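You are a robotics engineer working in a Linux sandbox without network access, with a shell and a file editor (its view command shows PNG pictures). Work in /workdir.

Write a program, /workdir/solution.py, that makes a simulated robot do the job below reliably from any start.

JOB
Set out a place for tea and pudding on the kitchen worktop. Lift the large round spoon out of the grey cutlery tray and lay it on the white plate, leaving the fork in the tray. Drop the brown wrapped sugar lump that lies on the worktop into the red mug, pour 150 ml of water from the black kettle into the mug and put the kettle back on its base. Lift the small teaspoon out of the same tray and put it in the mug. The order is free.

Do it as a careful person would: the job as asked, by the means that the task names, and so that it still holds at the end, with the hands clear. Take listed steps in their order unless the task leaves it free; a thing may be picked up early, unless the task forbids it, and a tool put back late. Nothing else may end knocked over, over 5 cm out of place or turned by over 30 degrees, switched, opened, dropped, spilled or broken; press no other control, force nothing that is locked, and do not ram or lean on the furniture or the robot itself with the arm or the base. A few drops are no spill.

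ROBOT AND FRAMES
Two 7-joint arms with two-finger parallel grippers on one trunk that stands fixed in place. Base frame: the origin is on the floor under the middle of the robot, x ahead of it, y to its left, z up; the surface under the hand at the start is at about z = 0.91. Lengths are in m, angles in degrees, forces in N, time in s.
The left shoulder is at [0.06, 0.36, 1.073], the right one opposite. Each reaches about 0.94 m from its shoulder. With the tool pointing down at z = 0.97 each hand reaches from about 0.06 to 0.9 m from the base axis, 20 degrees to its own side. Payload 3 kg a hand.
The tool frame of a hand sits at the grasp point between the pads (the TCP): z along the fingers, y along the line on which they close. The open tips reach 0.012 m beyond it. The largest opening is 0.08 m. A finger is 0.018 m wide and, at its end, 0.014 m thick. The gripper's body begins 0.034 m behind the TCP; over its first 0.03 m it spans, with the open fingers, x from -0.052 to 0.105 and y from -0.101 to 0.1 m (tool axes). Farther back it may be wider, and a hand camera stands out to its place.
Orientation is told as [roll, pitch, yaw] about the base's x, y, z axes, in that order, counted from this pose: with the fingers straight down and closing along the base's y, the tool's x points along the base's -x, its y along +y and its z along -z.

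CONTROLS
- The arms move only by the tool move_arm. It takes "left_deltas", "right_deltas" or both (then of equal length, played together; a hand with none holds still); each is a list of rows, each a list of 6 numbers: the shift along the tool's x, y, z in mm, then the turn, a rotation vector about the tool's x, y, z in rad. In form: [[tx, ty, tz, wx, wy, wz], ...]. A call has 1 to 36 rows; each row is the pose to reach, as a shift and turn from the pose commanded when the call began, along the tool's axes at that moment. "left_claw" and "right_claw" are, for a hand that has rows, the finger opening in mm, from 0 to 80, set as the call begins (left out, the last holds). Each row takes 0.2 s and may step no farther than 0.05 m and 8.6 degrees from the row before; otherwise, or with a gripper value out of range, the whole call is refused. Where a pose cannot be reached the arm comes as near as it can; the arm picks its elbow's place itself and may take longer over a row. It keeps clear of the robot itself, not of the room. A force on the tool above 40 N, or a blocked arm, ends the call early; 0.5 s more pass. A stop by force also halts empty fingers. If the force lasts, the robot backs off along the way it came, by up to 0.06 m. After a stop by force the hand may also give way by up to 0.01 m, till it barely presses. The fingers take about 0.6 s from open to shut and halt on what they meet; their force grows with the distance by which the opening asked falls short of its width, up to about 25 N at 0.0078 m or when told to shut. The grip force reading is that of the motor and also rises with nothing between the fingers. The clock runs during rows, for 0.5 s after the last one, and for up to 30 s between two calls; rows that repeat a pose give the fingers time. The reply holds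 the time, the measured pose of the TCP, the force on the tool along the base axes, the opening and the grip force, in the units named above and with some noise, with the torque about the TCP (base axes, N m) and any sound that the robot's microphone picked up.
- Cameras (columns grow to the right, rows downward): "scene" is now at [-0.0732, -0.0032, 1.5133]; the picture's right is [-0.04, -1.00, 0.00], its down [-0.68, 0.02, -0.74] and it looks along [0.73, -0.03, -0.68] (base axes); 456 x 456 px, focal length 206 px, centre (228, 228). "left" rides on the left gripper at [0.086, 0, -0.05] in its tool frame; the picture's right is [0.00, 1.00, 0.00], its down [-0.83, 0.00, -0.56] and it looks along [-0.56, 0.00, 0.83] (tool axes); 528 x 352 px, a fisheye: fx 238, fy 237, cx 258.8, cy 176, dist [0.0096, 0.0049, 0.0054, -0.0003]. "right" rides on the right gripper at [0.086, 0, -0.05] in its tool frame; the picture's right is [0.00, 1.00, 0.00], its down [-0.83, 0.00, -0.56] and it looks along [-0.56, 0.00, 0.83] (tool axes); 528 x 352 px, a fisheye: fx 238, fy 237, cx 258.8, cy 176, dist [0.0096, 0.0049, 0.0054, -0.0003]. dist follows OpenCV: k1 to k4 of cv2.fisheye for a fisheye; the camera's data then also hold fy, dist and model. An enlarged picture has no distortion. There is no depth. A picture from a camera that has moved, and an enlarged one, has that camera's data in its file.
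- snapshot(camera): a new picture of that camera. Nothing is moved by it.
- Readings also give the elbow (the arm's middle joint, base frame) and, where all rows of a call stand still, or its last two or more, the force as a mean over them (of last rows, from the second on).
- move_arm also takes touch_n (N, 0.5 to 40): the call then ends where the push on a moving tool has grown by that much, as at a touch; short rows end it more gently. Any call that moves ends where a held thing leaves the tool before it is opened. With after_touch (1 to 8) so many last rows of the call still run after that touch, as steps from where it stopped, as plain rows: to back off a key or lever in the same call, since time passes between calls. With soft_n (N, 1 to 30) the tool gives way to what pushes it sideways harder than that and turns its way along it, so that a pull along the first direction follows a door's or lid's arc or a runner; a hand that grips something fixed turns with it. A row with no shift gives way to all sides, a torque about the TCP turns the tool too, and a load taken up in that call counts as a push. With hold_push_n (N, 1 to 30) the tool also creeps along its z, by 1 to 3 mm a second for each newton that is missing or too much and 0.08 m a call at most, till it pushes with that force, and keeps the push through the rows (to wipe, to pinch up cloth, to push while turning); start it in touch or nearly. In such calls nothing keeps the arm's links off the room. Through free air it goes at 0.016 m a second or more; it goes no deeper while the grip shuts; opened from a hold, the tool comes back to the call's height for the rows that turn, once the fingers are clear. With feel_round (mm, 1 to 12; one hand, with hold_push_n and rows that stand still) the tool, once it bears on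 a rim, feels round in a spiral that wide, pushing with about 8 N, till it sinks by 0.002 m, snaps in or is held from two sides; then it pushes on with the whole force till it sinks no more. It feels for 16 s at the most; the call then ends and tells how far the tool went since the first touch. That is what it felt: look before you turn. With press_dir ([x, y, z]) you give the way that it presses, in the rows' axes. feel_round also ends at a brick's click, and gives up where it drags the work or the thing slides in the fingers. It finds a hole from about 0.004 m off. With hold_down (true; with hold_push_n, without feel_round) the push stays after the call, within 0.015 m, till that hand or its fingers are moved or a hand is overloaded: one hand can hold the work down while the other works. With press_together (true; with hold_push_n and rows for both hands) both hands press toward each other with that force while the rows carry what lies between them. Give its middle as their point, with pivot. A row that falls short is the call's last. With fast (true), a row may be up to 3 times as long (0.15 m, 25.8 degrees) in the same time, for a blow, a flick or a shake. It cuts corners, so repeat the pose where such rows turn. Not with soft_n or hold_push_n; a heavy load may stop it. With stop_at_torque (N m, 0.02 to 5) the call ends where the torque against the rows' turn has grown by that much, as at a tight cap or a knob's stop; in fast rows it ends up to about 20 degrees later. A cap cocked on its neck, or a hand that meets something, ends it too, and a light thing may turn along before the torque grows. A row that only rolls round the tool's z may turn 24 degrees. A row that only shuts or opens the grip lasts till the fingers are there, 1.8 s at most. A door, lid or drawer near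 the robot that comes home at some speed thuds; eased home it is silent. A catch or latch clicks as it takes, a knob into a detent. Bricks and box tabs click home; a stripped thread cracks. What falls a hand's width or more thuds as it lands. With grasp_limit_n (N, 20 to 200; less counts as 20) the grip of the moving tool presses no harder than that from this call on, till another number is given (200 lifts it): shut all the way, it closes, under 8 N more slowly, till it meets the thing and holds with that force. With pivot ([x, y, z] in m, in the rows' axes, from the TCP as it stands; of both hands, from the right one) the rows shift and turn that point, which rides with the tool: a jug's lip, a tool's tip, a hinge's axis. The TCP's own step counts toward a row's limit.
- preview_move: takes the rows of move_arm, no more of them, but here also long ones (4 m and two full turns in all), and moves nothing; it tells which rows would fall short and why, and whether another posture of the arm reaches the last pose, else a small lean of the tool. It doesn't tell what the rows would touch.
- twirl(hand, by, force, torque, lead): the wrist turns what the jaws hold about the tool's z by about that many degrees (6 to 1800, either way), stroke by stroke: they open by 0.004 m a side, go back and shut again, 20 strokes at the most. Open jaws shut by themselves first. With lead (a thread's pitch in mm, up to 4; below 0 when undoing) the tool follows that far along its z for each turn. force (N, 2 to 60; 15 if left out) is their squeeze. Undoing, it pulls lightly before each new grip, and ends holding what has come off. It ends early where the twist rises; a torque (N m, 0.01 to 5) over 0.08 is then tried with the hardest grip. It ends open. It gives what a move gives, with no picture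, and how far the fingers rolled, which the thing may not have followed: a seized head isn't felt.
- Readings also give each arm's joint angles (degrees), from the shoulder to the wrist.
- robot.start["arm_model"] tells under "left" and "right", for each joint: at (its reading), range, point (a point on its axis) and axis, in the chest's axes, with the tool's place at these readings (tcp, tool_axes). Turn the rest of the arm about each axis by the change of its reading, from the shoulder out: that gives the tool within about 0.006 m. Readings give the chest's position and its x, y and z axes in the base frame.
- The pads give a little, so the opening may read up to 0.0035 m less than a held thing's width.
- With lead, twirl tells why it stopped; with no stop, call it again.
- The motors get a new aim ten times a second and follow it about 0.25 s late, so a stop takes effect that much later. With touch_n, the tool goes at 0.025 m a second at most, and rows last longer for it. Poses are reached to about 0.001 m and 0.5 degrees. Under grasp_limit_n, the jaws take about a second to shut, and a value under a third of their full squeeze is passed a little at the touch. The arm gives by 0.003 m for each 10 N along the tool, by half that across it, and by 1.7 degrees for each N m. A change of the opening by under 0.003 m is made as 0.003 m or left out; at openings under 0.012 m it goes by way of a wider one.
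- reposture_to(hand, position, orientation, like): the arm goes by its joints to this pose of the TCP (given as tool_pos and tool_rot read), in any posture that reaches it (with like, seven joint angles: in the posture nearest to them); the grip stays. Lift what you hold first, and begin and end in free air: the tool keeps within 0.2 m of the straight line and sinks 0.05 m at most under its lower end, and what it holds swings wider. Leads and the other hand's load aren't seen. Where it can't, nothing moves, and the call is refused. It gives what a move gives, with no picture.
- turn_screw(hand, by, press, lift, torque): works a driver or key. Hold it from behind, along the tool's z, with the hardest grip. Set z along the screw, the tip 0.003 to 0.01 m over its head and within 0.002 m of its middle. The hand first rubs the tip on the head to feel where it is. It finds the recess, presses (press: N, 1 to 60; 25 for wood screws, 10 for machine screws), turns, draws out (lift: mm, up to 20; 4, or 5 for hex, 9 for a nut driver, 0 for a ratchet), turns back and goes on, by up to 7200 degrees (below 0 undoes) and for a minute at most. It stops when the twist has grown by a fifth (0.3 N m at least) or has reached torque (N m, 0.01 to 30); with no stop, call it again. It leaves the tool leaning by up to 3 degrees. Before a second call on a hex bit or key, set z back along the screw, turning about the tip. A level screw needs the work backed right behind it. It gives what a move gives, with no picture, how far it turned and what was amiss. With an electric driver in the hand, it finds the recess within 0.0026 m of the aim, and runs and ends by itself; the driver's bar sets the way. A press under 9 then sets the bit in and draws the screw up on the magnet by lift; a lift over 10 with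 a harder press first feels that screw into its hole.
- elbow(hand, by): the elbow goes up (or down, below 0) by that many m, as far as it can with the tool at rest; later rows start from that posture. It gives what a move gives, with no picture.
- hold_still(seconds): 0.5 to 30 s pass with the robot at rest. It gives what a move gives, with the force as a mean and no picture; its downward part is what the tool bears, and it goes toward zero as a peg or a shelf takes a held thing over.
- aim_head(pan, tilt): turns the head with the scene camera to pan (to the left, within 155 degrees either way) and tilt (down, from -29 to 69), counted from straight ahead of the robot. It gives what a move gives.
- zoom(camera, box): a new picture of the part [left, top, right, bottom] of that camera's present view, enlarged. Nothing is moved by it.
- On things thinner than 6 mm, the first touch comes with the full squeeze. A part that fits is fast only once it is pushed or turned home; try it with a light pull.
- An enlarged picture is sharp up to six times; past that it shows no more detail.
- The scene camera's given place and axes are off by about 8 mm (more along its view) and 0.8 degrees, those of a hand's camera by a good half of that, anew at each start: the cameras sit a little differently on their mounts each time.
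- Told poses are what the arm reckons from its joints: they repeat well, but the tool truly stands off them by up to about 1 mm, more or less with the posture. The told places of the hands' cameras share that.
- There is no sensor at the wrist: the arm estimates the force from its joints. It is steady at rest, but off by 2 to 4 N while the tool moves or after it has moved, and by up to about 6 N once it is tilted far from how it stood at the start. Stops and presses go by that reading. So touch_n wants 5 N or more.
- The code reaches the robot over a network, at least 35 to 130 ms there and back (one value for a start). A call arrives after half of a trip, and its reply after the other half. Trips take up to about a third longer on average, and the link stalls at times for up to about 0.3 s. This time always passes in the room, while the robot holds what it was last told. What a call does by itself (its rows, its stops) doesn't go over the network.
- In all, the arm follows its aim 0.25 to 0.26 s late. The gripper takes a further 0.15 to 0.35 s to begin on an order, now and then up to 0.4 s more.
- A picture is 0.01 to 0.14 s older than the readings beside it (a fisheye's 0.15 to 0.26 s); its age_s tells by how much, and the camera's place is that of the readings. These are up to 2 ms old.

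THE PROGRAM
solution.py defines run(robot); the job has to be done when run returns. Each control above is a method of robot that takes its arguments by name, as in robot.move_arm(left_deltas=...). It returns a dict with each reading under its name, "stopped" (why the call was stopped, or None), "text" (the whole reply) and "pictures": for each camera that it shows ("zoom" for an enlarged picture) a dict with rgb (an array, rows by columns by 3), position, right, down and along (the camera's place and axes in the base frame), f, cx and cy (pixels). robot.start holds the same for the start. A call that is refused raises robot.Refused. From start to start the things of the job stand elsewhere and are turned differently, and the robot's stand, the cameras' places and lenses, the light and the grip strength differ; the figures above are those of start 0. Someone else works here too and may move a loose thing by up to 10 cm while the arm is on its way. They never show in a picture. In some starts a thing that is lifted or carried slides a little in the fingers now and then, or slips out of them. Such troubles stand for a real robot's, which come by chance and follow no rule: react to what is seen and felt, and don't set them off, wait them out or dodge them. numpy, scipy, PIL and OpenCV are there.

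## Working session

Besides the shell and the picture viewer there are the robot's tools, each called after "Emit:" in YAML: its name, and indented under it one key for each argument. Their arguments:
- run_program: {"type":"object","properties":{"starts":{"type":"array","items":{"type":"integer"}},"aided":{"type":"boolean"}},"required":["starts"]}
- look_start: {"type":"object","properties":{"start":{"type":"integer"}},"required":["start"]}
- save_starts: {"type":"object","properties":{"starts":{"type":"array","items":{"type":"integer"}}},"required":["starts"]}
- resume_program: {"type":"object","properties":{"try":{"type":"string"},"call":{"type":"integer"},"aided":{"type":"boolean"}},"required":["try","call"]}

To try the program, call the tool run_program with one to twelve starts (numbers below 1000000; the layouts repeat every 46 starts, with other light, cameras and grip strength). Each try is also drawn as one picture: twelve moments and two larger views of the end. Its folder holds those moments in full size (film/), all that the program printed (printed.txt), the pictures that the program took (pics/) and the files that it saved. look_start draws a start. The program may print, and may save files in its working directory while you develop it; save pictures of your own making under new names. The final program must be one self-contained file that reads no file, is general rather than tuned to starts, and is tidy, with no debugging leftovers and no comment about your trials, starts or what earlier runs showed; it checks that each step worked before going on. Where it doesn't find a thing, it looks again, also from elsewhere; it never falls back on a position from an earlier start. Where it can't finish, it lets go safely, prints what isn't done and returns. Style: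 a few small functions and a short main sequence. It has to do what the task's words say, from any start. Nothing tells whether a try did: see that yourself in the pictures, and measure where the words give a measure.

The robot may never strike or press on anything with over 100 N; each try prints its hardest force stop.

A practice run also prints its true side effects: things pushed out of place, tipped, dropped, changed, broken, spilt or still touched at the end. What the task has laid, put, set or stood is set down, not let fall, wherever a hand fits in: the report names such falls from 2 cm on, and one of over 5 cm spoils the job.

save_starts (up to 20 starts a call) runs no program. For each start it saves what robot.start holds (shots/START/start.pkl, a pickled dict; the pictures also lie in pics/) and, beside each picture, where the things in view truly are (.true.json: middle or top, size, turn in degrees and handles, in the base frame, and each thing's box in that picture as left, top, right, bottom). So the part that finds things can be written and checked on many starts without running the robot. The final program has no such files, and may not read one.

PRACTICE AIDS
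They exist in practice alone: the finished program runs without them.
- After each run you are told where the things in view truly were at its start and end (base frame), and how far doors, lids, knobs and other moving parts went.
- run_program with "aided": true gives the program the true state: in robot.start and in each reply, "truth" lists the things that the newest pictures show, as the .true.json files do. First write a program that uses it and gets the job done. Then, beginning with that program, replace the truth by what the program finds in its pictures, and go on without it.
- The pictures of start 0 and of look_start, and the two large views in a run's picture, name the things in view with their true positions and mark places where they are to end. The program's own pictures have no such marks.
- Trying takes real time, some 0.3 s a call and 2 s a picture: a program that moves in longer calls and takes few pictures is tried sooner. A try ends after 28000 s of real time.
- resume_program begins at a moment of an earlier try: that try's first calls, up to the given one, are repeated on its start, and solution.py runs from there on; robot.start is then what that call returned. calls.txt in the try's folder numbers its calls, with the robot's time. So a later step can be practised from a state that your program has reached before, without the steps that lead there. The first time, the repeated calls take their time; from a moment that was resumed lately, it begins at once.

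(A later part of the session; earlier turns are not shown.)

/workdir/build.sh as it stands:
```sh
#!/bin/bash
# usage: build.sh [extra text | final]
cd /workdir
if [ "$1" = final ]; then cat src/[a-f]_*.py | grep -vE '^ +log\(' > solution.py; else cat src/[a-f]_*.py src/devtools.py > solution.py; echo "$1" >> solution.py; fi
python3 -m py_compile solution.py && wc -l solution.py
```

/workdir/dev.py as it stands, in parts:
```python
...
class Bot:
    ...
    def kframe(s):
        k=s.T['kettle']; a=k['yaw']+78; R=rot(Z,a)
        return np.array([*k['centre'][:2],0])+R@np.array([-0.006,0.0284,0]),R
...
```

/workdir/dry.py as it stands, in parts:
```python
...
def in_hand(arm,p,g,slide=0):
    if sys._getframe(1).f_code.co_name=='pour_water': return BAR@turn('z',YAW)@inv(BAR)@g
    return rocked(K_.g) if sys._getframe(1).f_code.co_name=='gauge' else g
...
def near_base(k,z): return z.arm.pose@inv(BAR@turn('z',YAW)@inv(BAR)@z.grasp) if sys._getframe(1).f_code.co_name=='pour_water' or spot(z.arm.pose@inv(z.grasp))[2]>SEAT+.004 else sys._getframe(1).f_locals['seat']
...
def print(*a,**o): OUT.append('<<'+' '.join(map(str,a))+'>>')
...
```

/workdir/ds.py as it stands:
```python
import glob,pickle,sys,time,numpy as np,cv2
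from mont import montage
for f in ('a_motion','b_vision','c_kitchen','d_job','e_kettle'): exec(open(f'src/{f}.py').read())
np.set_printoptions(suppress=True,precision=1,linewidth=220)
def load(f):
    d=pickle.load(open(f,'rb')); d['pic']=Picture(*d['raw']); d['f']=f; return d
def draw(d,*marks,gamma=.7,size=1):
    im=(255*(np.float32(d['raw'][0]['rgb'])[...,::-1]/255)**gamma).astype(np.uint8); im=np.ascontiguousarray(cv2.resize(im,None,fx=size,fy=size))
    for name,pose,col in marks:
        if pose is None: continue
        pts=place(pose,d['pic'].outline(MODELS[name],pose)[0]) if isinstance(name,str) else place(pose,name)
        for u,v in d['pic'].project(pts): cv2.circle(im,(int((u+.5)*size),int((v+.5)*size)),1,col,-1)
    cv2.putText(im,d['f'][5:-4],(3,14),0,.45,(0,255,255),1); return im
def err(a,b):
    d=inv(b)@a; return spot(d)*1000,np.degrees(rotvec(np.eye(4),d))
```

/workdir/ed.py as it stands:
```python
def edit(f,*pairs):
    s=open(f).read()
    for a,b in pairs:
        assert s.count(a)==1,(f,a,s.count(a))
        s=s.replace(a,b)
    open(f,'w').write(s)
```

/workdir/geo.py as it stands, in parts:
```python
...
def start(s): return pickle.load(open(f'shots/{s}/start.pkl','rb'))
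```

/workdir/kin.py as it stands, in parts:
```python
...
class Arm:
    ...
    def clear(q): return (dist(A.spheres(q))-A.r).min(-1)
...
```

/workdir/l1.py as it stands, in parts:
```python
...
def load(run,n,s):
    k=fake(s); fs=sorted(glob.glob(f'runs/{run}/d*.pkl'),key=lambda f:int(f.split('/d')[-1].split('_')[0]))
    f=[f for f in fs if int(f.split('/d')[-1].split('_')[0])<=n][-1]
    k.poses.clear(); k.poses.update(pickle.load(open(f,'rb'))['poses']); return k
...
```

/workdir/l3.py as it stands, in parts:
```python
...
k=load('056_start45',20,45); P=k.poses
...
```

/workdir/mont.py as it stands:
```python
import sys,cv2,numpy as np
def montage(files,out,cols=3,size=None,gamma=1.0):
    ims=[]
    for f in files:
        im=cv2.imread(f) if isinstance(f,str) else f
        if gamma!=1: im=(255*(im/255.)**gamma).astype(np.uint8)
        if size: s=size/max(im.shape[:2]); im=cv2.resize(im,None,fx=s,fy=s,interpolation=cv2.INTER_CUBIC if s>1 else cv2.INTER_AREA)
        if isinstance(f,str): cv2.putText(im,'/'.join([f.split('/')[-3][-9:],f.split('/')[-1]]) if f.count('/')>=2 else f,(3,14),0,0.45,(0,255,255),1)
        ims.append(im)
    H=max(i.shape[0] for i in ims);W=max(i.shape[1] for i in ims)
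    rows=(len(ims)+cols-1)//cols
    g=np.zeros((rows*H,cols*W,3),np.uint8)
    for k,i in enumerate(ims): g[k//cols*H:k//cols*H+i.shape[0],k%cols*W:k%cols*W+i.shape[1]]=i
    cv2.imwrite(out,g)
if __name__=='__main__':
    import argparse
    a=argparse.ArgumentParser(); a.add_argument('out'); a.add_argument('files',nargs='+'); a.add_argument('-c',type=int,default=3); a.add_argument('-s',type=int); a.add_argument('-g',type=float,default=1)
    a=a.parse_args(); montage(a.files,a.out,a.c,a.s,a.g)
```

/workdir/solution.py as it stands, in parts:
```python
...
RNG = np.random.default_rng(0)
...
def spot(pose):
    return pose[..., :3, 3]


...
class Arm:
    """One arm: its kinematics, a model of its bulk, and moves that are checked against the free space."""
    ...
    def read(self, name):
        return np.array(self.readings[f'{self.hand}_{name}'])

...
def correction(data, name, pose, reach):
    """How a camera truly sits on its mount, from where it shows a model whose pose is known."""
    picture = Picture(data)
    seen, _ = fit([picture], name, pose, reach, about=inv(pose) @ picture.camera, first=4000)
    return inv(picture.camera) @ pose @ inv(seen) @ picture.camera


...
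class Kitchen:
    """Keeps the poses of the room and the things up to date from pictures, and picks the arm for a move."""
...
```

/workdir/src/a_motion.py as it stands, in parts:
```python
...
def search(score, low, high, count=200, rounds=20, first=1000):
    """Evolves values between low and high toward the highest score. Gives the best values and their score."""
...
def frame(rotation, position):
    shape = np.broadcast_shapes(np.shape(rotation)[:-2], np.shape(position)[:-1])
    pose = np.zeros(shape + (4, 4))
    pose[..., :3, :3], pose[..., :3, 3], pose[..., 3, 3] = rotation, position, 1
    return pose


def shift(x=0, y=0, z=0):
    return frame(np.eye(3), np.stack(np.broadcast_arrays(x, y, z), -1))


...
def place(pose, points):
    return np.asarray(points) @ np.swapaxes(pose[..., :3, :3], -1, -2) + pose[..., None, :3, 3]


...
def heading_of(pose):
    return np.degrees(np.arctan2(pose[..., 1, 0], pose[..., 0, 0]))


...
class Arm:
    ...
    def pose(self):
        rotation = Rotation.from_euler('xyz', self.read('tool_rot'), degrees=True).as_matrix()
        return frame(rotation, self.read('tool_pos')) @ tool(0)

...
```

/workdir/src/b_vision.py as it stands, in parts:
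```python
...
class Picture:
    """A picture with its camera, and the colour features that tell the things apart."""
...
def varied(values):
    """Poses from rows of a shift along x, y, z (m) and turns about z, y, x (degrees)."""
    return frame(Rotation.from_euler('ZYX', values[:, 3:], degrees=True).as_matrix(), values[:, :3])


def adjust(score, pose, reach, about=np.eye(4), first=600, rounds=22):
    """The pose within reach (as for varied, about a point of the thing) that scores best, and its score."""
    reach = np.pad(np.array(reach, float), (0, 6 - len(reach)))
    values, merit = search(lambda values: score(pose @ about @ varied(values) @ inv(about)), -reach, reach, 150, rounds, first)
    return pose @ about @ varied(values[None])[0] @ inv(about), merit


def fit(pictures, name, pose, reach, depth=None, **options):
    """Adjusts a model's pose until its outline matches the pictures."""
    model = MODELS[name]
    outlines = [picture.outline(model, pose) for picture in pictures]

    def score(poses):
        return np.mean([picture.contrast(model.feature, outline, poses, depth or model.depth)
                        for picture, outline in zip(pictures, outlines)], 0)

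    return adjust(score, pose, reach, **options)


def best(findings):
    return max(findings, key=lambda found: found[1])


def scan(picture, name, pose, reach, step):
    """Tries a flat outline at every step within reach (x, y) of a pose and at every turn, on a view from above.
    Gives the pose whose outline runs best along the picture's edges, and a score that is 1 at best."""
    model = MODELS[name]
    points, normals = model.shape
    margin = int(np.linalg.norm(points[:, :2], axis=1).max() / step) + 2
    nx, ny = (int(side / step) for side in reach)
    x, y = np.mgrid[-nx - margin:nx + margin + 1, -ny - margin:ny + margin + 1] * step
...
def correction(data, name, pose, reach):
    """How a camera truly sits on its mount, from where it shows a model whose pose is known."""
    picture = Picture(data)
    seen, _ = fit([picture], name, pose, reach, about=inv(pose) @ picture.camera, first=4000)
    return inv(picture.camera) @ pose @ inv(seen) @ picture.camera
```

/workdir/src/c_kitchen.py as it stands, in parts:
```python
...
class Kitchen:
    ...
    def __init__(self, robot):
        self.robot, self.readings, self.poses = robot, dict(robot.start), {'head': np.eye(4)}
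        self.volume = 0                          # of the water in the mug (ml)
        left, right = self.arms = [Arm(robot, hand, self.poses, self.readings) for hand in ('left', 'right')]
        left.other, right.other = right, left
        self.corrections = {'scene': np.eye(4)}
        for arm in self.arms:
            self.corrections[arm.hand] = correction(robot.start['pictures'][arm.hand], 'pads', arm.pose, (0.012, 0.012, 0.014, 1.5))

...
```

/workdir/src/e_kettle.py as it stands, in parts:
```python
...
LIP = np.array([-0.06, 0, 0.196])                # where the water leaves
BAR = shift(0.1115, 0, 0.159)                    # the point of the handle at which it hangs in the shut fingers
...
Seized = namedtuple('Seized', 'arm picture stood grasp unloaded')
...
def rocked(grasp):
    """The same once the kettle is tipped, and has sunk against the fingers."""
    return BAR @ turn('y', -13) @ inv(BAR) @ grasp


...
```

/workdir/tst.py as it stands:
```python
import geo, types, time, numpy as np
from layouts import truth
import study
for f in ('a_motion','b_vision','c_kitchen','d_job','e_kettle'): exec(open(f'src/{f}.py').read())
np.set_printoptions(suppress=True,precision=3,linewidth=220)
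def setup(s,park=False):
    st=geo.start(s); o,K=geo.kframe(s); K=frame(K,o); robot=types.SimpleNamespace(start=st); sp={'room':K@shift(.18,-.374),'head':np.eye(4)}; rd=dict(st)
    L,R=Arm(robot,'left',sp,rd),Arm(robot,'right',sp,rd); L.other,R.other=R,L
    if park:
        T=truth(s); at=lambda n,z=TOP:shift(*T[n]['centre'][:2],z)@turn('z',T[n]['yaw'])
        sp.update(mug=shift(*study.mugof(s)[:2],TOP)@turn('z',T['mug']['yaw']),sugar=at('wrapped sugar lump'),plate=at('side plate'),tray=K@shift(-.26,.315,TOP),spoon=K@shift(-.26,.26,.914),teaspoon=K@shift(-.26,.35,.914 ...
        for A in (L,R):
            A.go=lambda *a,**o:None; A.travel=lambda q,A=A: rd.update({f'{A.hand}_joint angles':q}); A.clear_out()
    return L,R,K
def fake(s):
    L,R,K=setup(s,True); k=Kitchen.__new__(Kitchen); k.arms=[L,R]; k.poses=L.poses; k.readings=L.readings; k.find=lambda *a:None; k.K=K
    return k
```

```bash
cd /workdir && export OMP_NUM_THREADS=1 OPENBLAS_NUM_THREADS=1 && cat > m7.py <<'EOF'
import sys,glob,json,pickle,time,types,numpy as np,cv2
exec(open('solution.py').read())
np.set_printoptions(suppress=True,precision=1,linewidth=220)
_fit=fit; S=[]
def fit(*a,**o): r=_fit(*a,**o); S.append(r[1]); return r
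for s in (315,316,38):
    st=pickle.load(open(f'shots/{s}/start.pkl','rb')); R=types.SimpleNamespace(start=st)
    for h in ('left','right'):
        A=Arm(R,h,{},dict(st)); d=st['pictures'][h]; S.clear()
        C=np.array([spot(correction(d,'pads',A.pose,(0.012,0.012,0.014,1.5)))*1000 for i in range(100)]); b=np.argmax(S)
        off=np.linalg.norm(C-C[b],axis=1)>1
        print(s,h,'best',round(S[b],3),C[b],[(int(i),round(float(S[i]),2),C[i].round(1).tolist()) for i in np.flatnonzero(off)],flush=True)
for f in sorted(glob.glob('shots/*/start.pkl'),key=lambda f:-int(f.split('/')[1])):
    st=pickle.load(open(f,'rb')); R=types.SimpleNamespace(start=st); RNG=np.random.default_rng(0); S.clear(); k=Kitchen(R)
    for i,A in enumerate(k.arms):
        n=len(S); C=[spot(correction(st['pictures'][A.hand],'pads',A.pose,(0.015,0.015,0.022,1.5)))*1000 for i in range(4)]; b=np.argmax(S[n:])
        if np.linalg.norm(C[b]-1000*spot(k.corrections[A.hand]))>.5: print(f,A.hand,round(S[i],3),spot(k.corrections[A.hand])*1000,round(S[n+b],3),C[b])
EOF
python3 m7.py
```

```text
315 left best 0.74 [-0.6  5.2  8.4] [(0, 0.68, [-4.9, 1.7, 1.1])]
315 right best 0.725 [-2.9  5.  -1.5] []
316 left best 0.727 [-2.8 -4.4  4.7] [(99, 0.65, [-7.1, -8.9, -3.0])]
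316 right best 0.692 [-4.7  1.2  0.6] []
38 left best 0.731 [1.9 3.4 0.4] []
38 right best 0.711 [-4.1  5.2  6.7] []
shots/316/start.pkl right 0.572 [-8.9 -2.7 -7.2] 0.692 [-4.7  1.1  0.6]
shots/315/start.pkl left 0.681 [-4.9  1.7  1.1] 0.739 [-0.6  5.2  8.4]
```

```bash
cd /workdir && export OMP_NUM_THREADS=1 OPENBLAS_NUM_THREADS=1 && cat > /tmp/e3.py <<'EOF'
from ed import edit
edit('src/b_vision.py',
('''def adjust(score, pose, reach, about=np.eye(4), first=600, rounds=22):
    """The pose within reach (as for varied, about a point of the thing) that scores best, and its score."""
    reach = np.pad(np.array(reach, float), (0, 6 - len(reach)))
    values, merit = search(lambda values: score(pose @ about @ varied(values) @ inv(about)), -reach, reach, 150, rounds, first)
''','''def best(findings):
    return max(findings, key=lambda found: found[1])


def adjust(score, pose, reach, about=np.eye(4), first=600, rounds=22, tries=1):
    """The pose within reach (as for varied, about a point of the thing) that scores best, and its score.
    A search may settle on a lesser peak, so what matters much is given several tries."""
    reach = np.pad(np.array(reach, float), (0, 6 - len(reach)))
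    values, merit = best(search(lambda values: score(pose @ about @ varied(values) @ inv(about)), -reach, reach, 150, rounds, first)
                         for _ in range(tries))
'''),
('''    return adjust(score, pose, reach, **options)


def best(findings):
    return max(findings, key=lambda found: found[1])
''','''    return adjust(score, pose, reach, **options)
'''),
("about=inv(pose) @ picture.camera, first=4000)","about=inv(pose) @ picture.camera, first=4000, tries=8)"))
edit('src/c_kitchen.py',("(0.012, 0.012, 0.014, 1.5)","(0.014, 0.014, 0.02, 2)"))
EOF
PYTHONPATH=. python3 /tmp/e3.py && cat > m8.py <<'EOF'
exec(open('tst.py').read())
import glob,pickle
np.set_printoptions(suppress=True,precision=1,linewidth=220)
t=time.time()
for f in sorted(glob.glob('shots/*/start.pkl'),key=lambda f:-int(f.split('/')[1])):
    st=pickle.load(open(f,'rb')); R=types.SimpleNamespace(start=st); k=Kitchen(R); s=int(f.split('/')[1])
    o,K=geo.kframe(s%46); true=frame(K,o)@shift(.18,-.374)
    hands=[Picture(st['pictures'][h],k.corrections[h]) for h in ('left','right')]; sc=Picture(st['pictures']['scene']); out=[]
    for i in range(5):
        r1, s1 = fit([sc], 'room', shift(1), (0.4, 0.8, 0, 70), depth=0.066, first=20000)
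        r2, s2 = fit(hands, 'room', r1, (0.07, 0.07, 0, 4), depth=0.03)
        r3, s3 = fit(hands, 'room', r2, (0.015, 0.015, 0, 1.5))
        e=lambda r:np.r_[spot(inv(true)@r@shift(-.3,.3))[:2]*1000-(-300,300),heading_of(inv(true)@r)]
        out.append(np.r_[e(r1),s1*100,e(r2),s2*100,e(r3),s3*100])
    out=np.array(out)
    if np.ptp(out[:,8:10],axis=0).max()>2 or np.abs(out[:,8:10]).max()>7 or np.ptp(out[:,:2],axis=0).max()>20: print(s);print(out,flush=True)
print(time.time()-t)
EOF
timeout 570 python3 m8.py
```

```text
45
[[ -1.3  -6.    1.3  66.5   1.3   6.2   0.3  50.   -3.7   7.4  -0.2  32.2]
 [ -1.4  -6.4   1.3  66.5   1.3   6.    0.3  50.   -3.7   7.7  -0.2  32.2]
 [ -1.1  -6.1   1.3  66.5   1.4   6.2   0.3  50.   -3.7   7.7  -0.2  32.2]
 [ -1.3  -6.1   1.3  66.5   1.4   6.1   0.3  50.   -3.9   7.9  -0.2  32.2]
 [ -5.3 -12.9   0.   66.5   1.3   6.1   0.3  50.   -3.7   7.7  -0.2  32.2]]
41
[[-11.6  -1.8  -1.   74.4  -2.   -2.1  -0.5  54.2  -8.6   0.5   0.2  40. ]
 [-11.8  -1.9  -1.   74.4  -2.   -2.1  -0.5  54.2  -8.6   0.5   0.2  40. ]
 [-12.   -2.   -1.   74.4  -2.   -2.1  -0.5  54.2  -8.7   0.6   0.2  40. ]
 [-11.6  -1.6  -1.   74.4  -2.   -2.1  -0.5  54.2  -8.6   0.5   0.2  40. ]
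 [-11.9  -2.   -1.   74.4  -2.   -2.1  -0.5  54.2  -8.6   0.6   0.1  40. ]]
35
[[21.7 -1.  -0.4 64.5 12.6  3.9  0.9 51.9 12.9  5.5  0.6 39.3]
 [22.  -1.6 -0.3 64.5 12.7  4.   0.9 51.9 12.9  5.5  0.6 39.3]
 [21.4 -1.5 -0.4 64.5 12.6  4.   0.9 51.9 13.   5.5  0.6 39.3]
 [18.3 -1.4 -0.8 64.4 12.6  3.9  0.9 51.9 12.9  5.5  0.6 39.3]
 [18.3 -1.5 -0.7 64.4 12.8  3.9  0.9 51.9 13.   5.5  0.6 39.3]]
34
[[ 22.2 -10.9   0.1  68.6  -5.6   4.    0.2  51.2  -9.    4.   -0.2  40.2]
 [ 22.5 -11.    0.1  68.7  -5.6   4.    0.2  51.2  -9.2   4.   -0.2  40.3]
 [ 22.6 -11.4   0.1  68.7  -5.6   4.    0.2  51.2  -9.2   4.   -0.2  40.3]
 [ 22.5 -11.1   0.1  68.7  -4.5   4.5   0.3  51.2  -9.1   4.   -0.2  40.2]
 [ 22.5 -11.1   0.1  68.7  -5.6   4.    0.2  51.2  -9.1   4.   -0.2  40.2]]
2
[[-15.1  16.    0.8  71.5   1.7   9.2   0.6  59.8   2.3   9.    0.6  45.3]
 [-15.4  16.2   0.7  71.5   1.7   9.1   0.6  59.8   2.2   9.    0.7  45.3]
 [-13.6  18.3   1.4  71.5   1.6   9.1   0.6  59.8   2.1   8.9   0.6  45.3]
 [-13.9  18.6   1.3  71.5   1.6   9.1   0.6  59.8   2.1   8.9   0.6  45.3]
 [-15.4  16.2   0.7  71.5   1.7   9.1   0.6  59.8   2.1   9.    0.6  45.3]]
148.62020897865295
```

```bash
cd /workdir && export OMP_NUM_THREADS=1 OPENBLAS_NUM_THREADS=1 && cat > m9.py <<'EOF'
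from ds import *
import types,re,ds
ds.log=lambda *a:None
t=time.time(); n=0
for run in sorted(glob.glob('runs/05[56]_*')):
    fs=sorted(glob.glob(run+'/d*.pkl'),key=lambda f:int(f.split('/d')[-1].split('_')[0])); Z=None; rep=[]
    for f in fs:
        what=f.split('_',2)[-1][:-4]
        if what not in ('seize_kettle','near_base','gauge'): continue
        d=load(f); arm=types.SimpleNamespace(pose=d['tools'][d['camera']],hand=d['camera'])
        if what=='seize_kettle':
            R=[]
            for i in range(4):
                s,_=fit([d['pic']],'kettle',d['poses']['kettle'],(0.002,0.002,0,8),0.005,about=BAR); R.append(fit([d['pic']],'kettle',s,(0.002,0.002,0.003,2),about=BAR))
            stood=best(R)[0]; Z=Seized(arm,d['pic'],stood,inv(stood)@arm.pose,0); G=rocked(Z.grasp); P=[spot(r[0]) for r in R]
        elif what=='near_base':
            k=types.SimpleNamespace(photo=lambda h:d['pic']); P=[spot(near_base(k,Z._replace(arm=arm))) for i in range(3)]
        elif d['pic'].dist is not None and int(f.split('/d')[-1].split('_')[0])%2:
            try: P=[place(arm.pose@inv(in_hand(arm,d['pic'],G)),[LIP])[0] for i in range(3)]
            except Failed as e: print(f,e); continue
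        else: continue
        rep.append('%s%.0f'%(what[0],np.linalg.norm(np.array(P)[:,None]-P,axis=-1).max()*1000))
    print(run,*rep,round(time.time()-t),flush=True)
    if time.time()-t>330: break
EOF
timeout 570 python3 m9.py
```

```text
runs/055_start12 s1 n0 n1 n1 n1 14
runs/055_start263 s0 n0 n1 n0 n1 27
runs/055_start31 s0 n1 g0 g2 n0 n5 n0 s0 n0 g1 g1 g2 g2 g5 g2 g3 g1 n0 n1 n0 67
runs/055_start36 s2 n0 n0 n0 n0 81
runs/055_start41 s0 n1 g5 g1 g3 g2 g1 g4 g4 g3 g3 g4 n1 n1 n0 109
runs/055_start43 s0 n0 n0 n0 n1 120
runs/055_start44 s0 n0 n1 n1 n0 134
runs/055_start45 s0 n1 g1 g2 g2 g0 g2 g2 g1 g1 g0 n0 n1 n3 162
runs/056_start12 s2 n0 n1 n2 n0 174
runs/056_start263 s1 n0 g3 g3 g4 g4 g2 g2 g2 g3 g0 n0 n0 n0 200
runs/056_start31 s2 n0 n3 n1 n0 212
runs/056_start33 s0 n0 g3 g1 g2 g5 g5 g5 g1 g2 g0 g1 n1 n1 n2 239
runs/056_start36 s0 n0 g1 g0 g0 g1 g1 g1 g1 g1 g1 g1 n1 n0 n0 268
runs/056_start42 s0 n3 g1 g1 g0 g1 g1 g1 g0 g1 g2 g3 g2 g1 n3 n4 n1 297
runs/056_start45 s0 n1 n1 n0 n1 312
runs/056_start9 s0 n0 g0 g0 g1 g1 g1 g2 g0 g0 g0 g1 n0 n0 n1 337
```

```bash
cd /workdir && ./build.sh final && cp solution.py mine/final_v3.py && diff mine/final_v2.py mine/final_v3.py; python3 -c "import ast;ast.parse(open('solution.py').read())"; wc -l solution.py
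```

```text
1336 solution.py
548,549c548,554
< def adjust(score, pose, reach, about=np.eye(4), first=600, rounds=22):
<     """The pose within reach (as for varied, about a point of the thing) that scores best, and its score."""
---
> def best(findings):
>     return max(findings, key=lambda found: found[1])
> 
> 
> def adjust(score, pose, reach, about=np.eye(4), first=600, rounds=22, tries=1):
>     """The pose within reach (as for varied, about a point of the thing) that scores best, and its score.
>     A search may settle on a lesser peak, so what matters much is given several tries."""
551c556,557
<     values, merit = search(lambda values: score(pose @ about @ varied(values) @ inv(about)), -reach, reach, 150, rounds, first)
---
>     values, merit = best(search(lambda values: score(pose @ about @ varied(values) @ inv(about)), -reach, reach, 150, rounds, first)
>                          for _ in range(tries))
567,570d572
< def best(findings):
<     return max(findings, key=lambda found: found[1])
< 
< 
598c600
<     seen, _ = fit([picture], name, pose, reach, about=inv(pose) @ picture.camera, first=4000)
---
>     seen, _ = fit([picture], name, pose, reach, about=inv(pose) @ picture.camera, first=4000, tries=8)
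647c649
<             self.corrections[arm.hand] = correction(robot.start['pictures'][arm.hand], 'pads', arm.pose, (0.012, 0.012, 0.014, 1.5))
---
>             self.corrections[arm.hand] = correction(robot.start['pictures'][arm.hand], 'pads', arm.pose, (0.014, 0.014, 0.02, 2))
1336 solution.py
```

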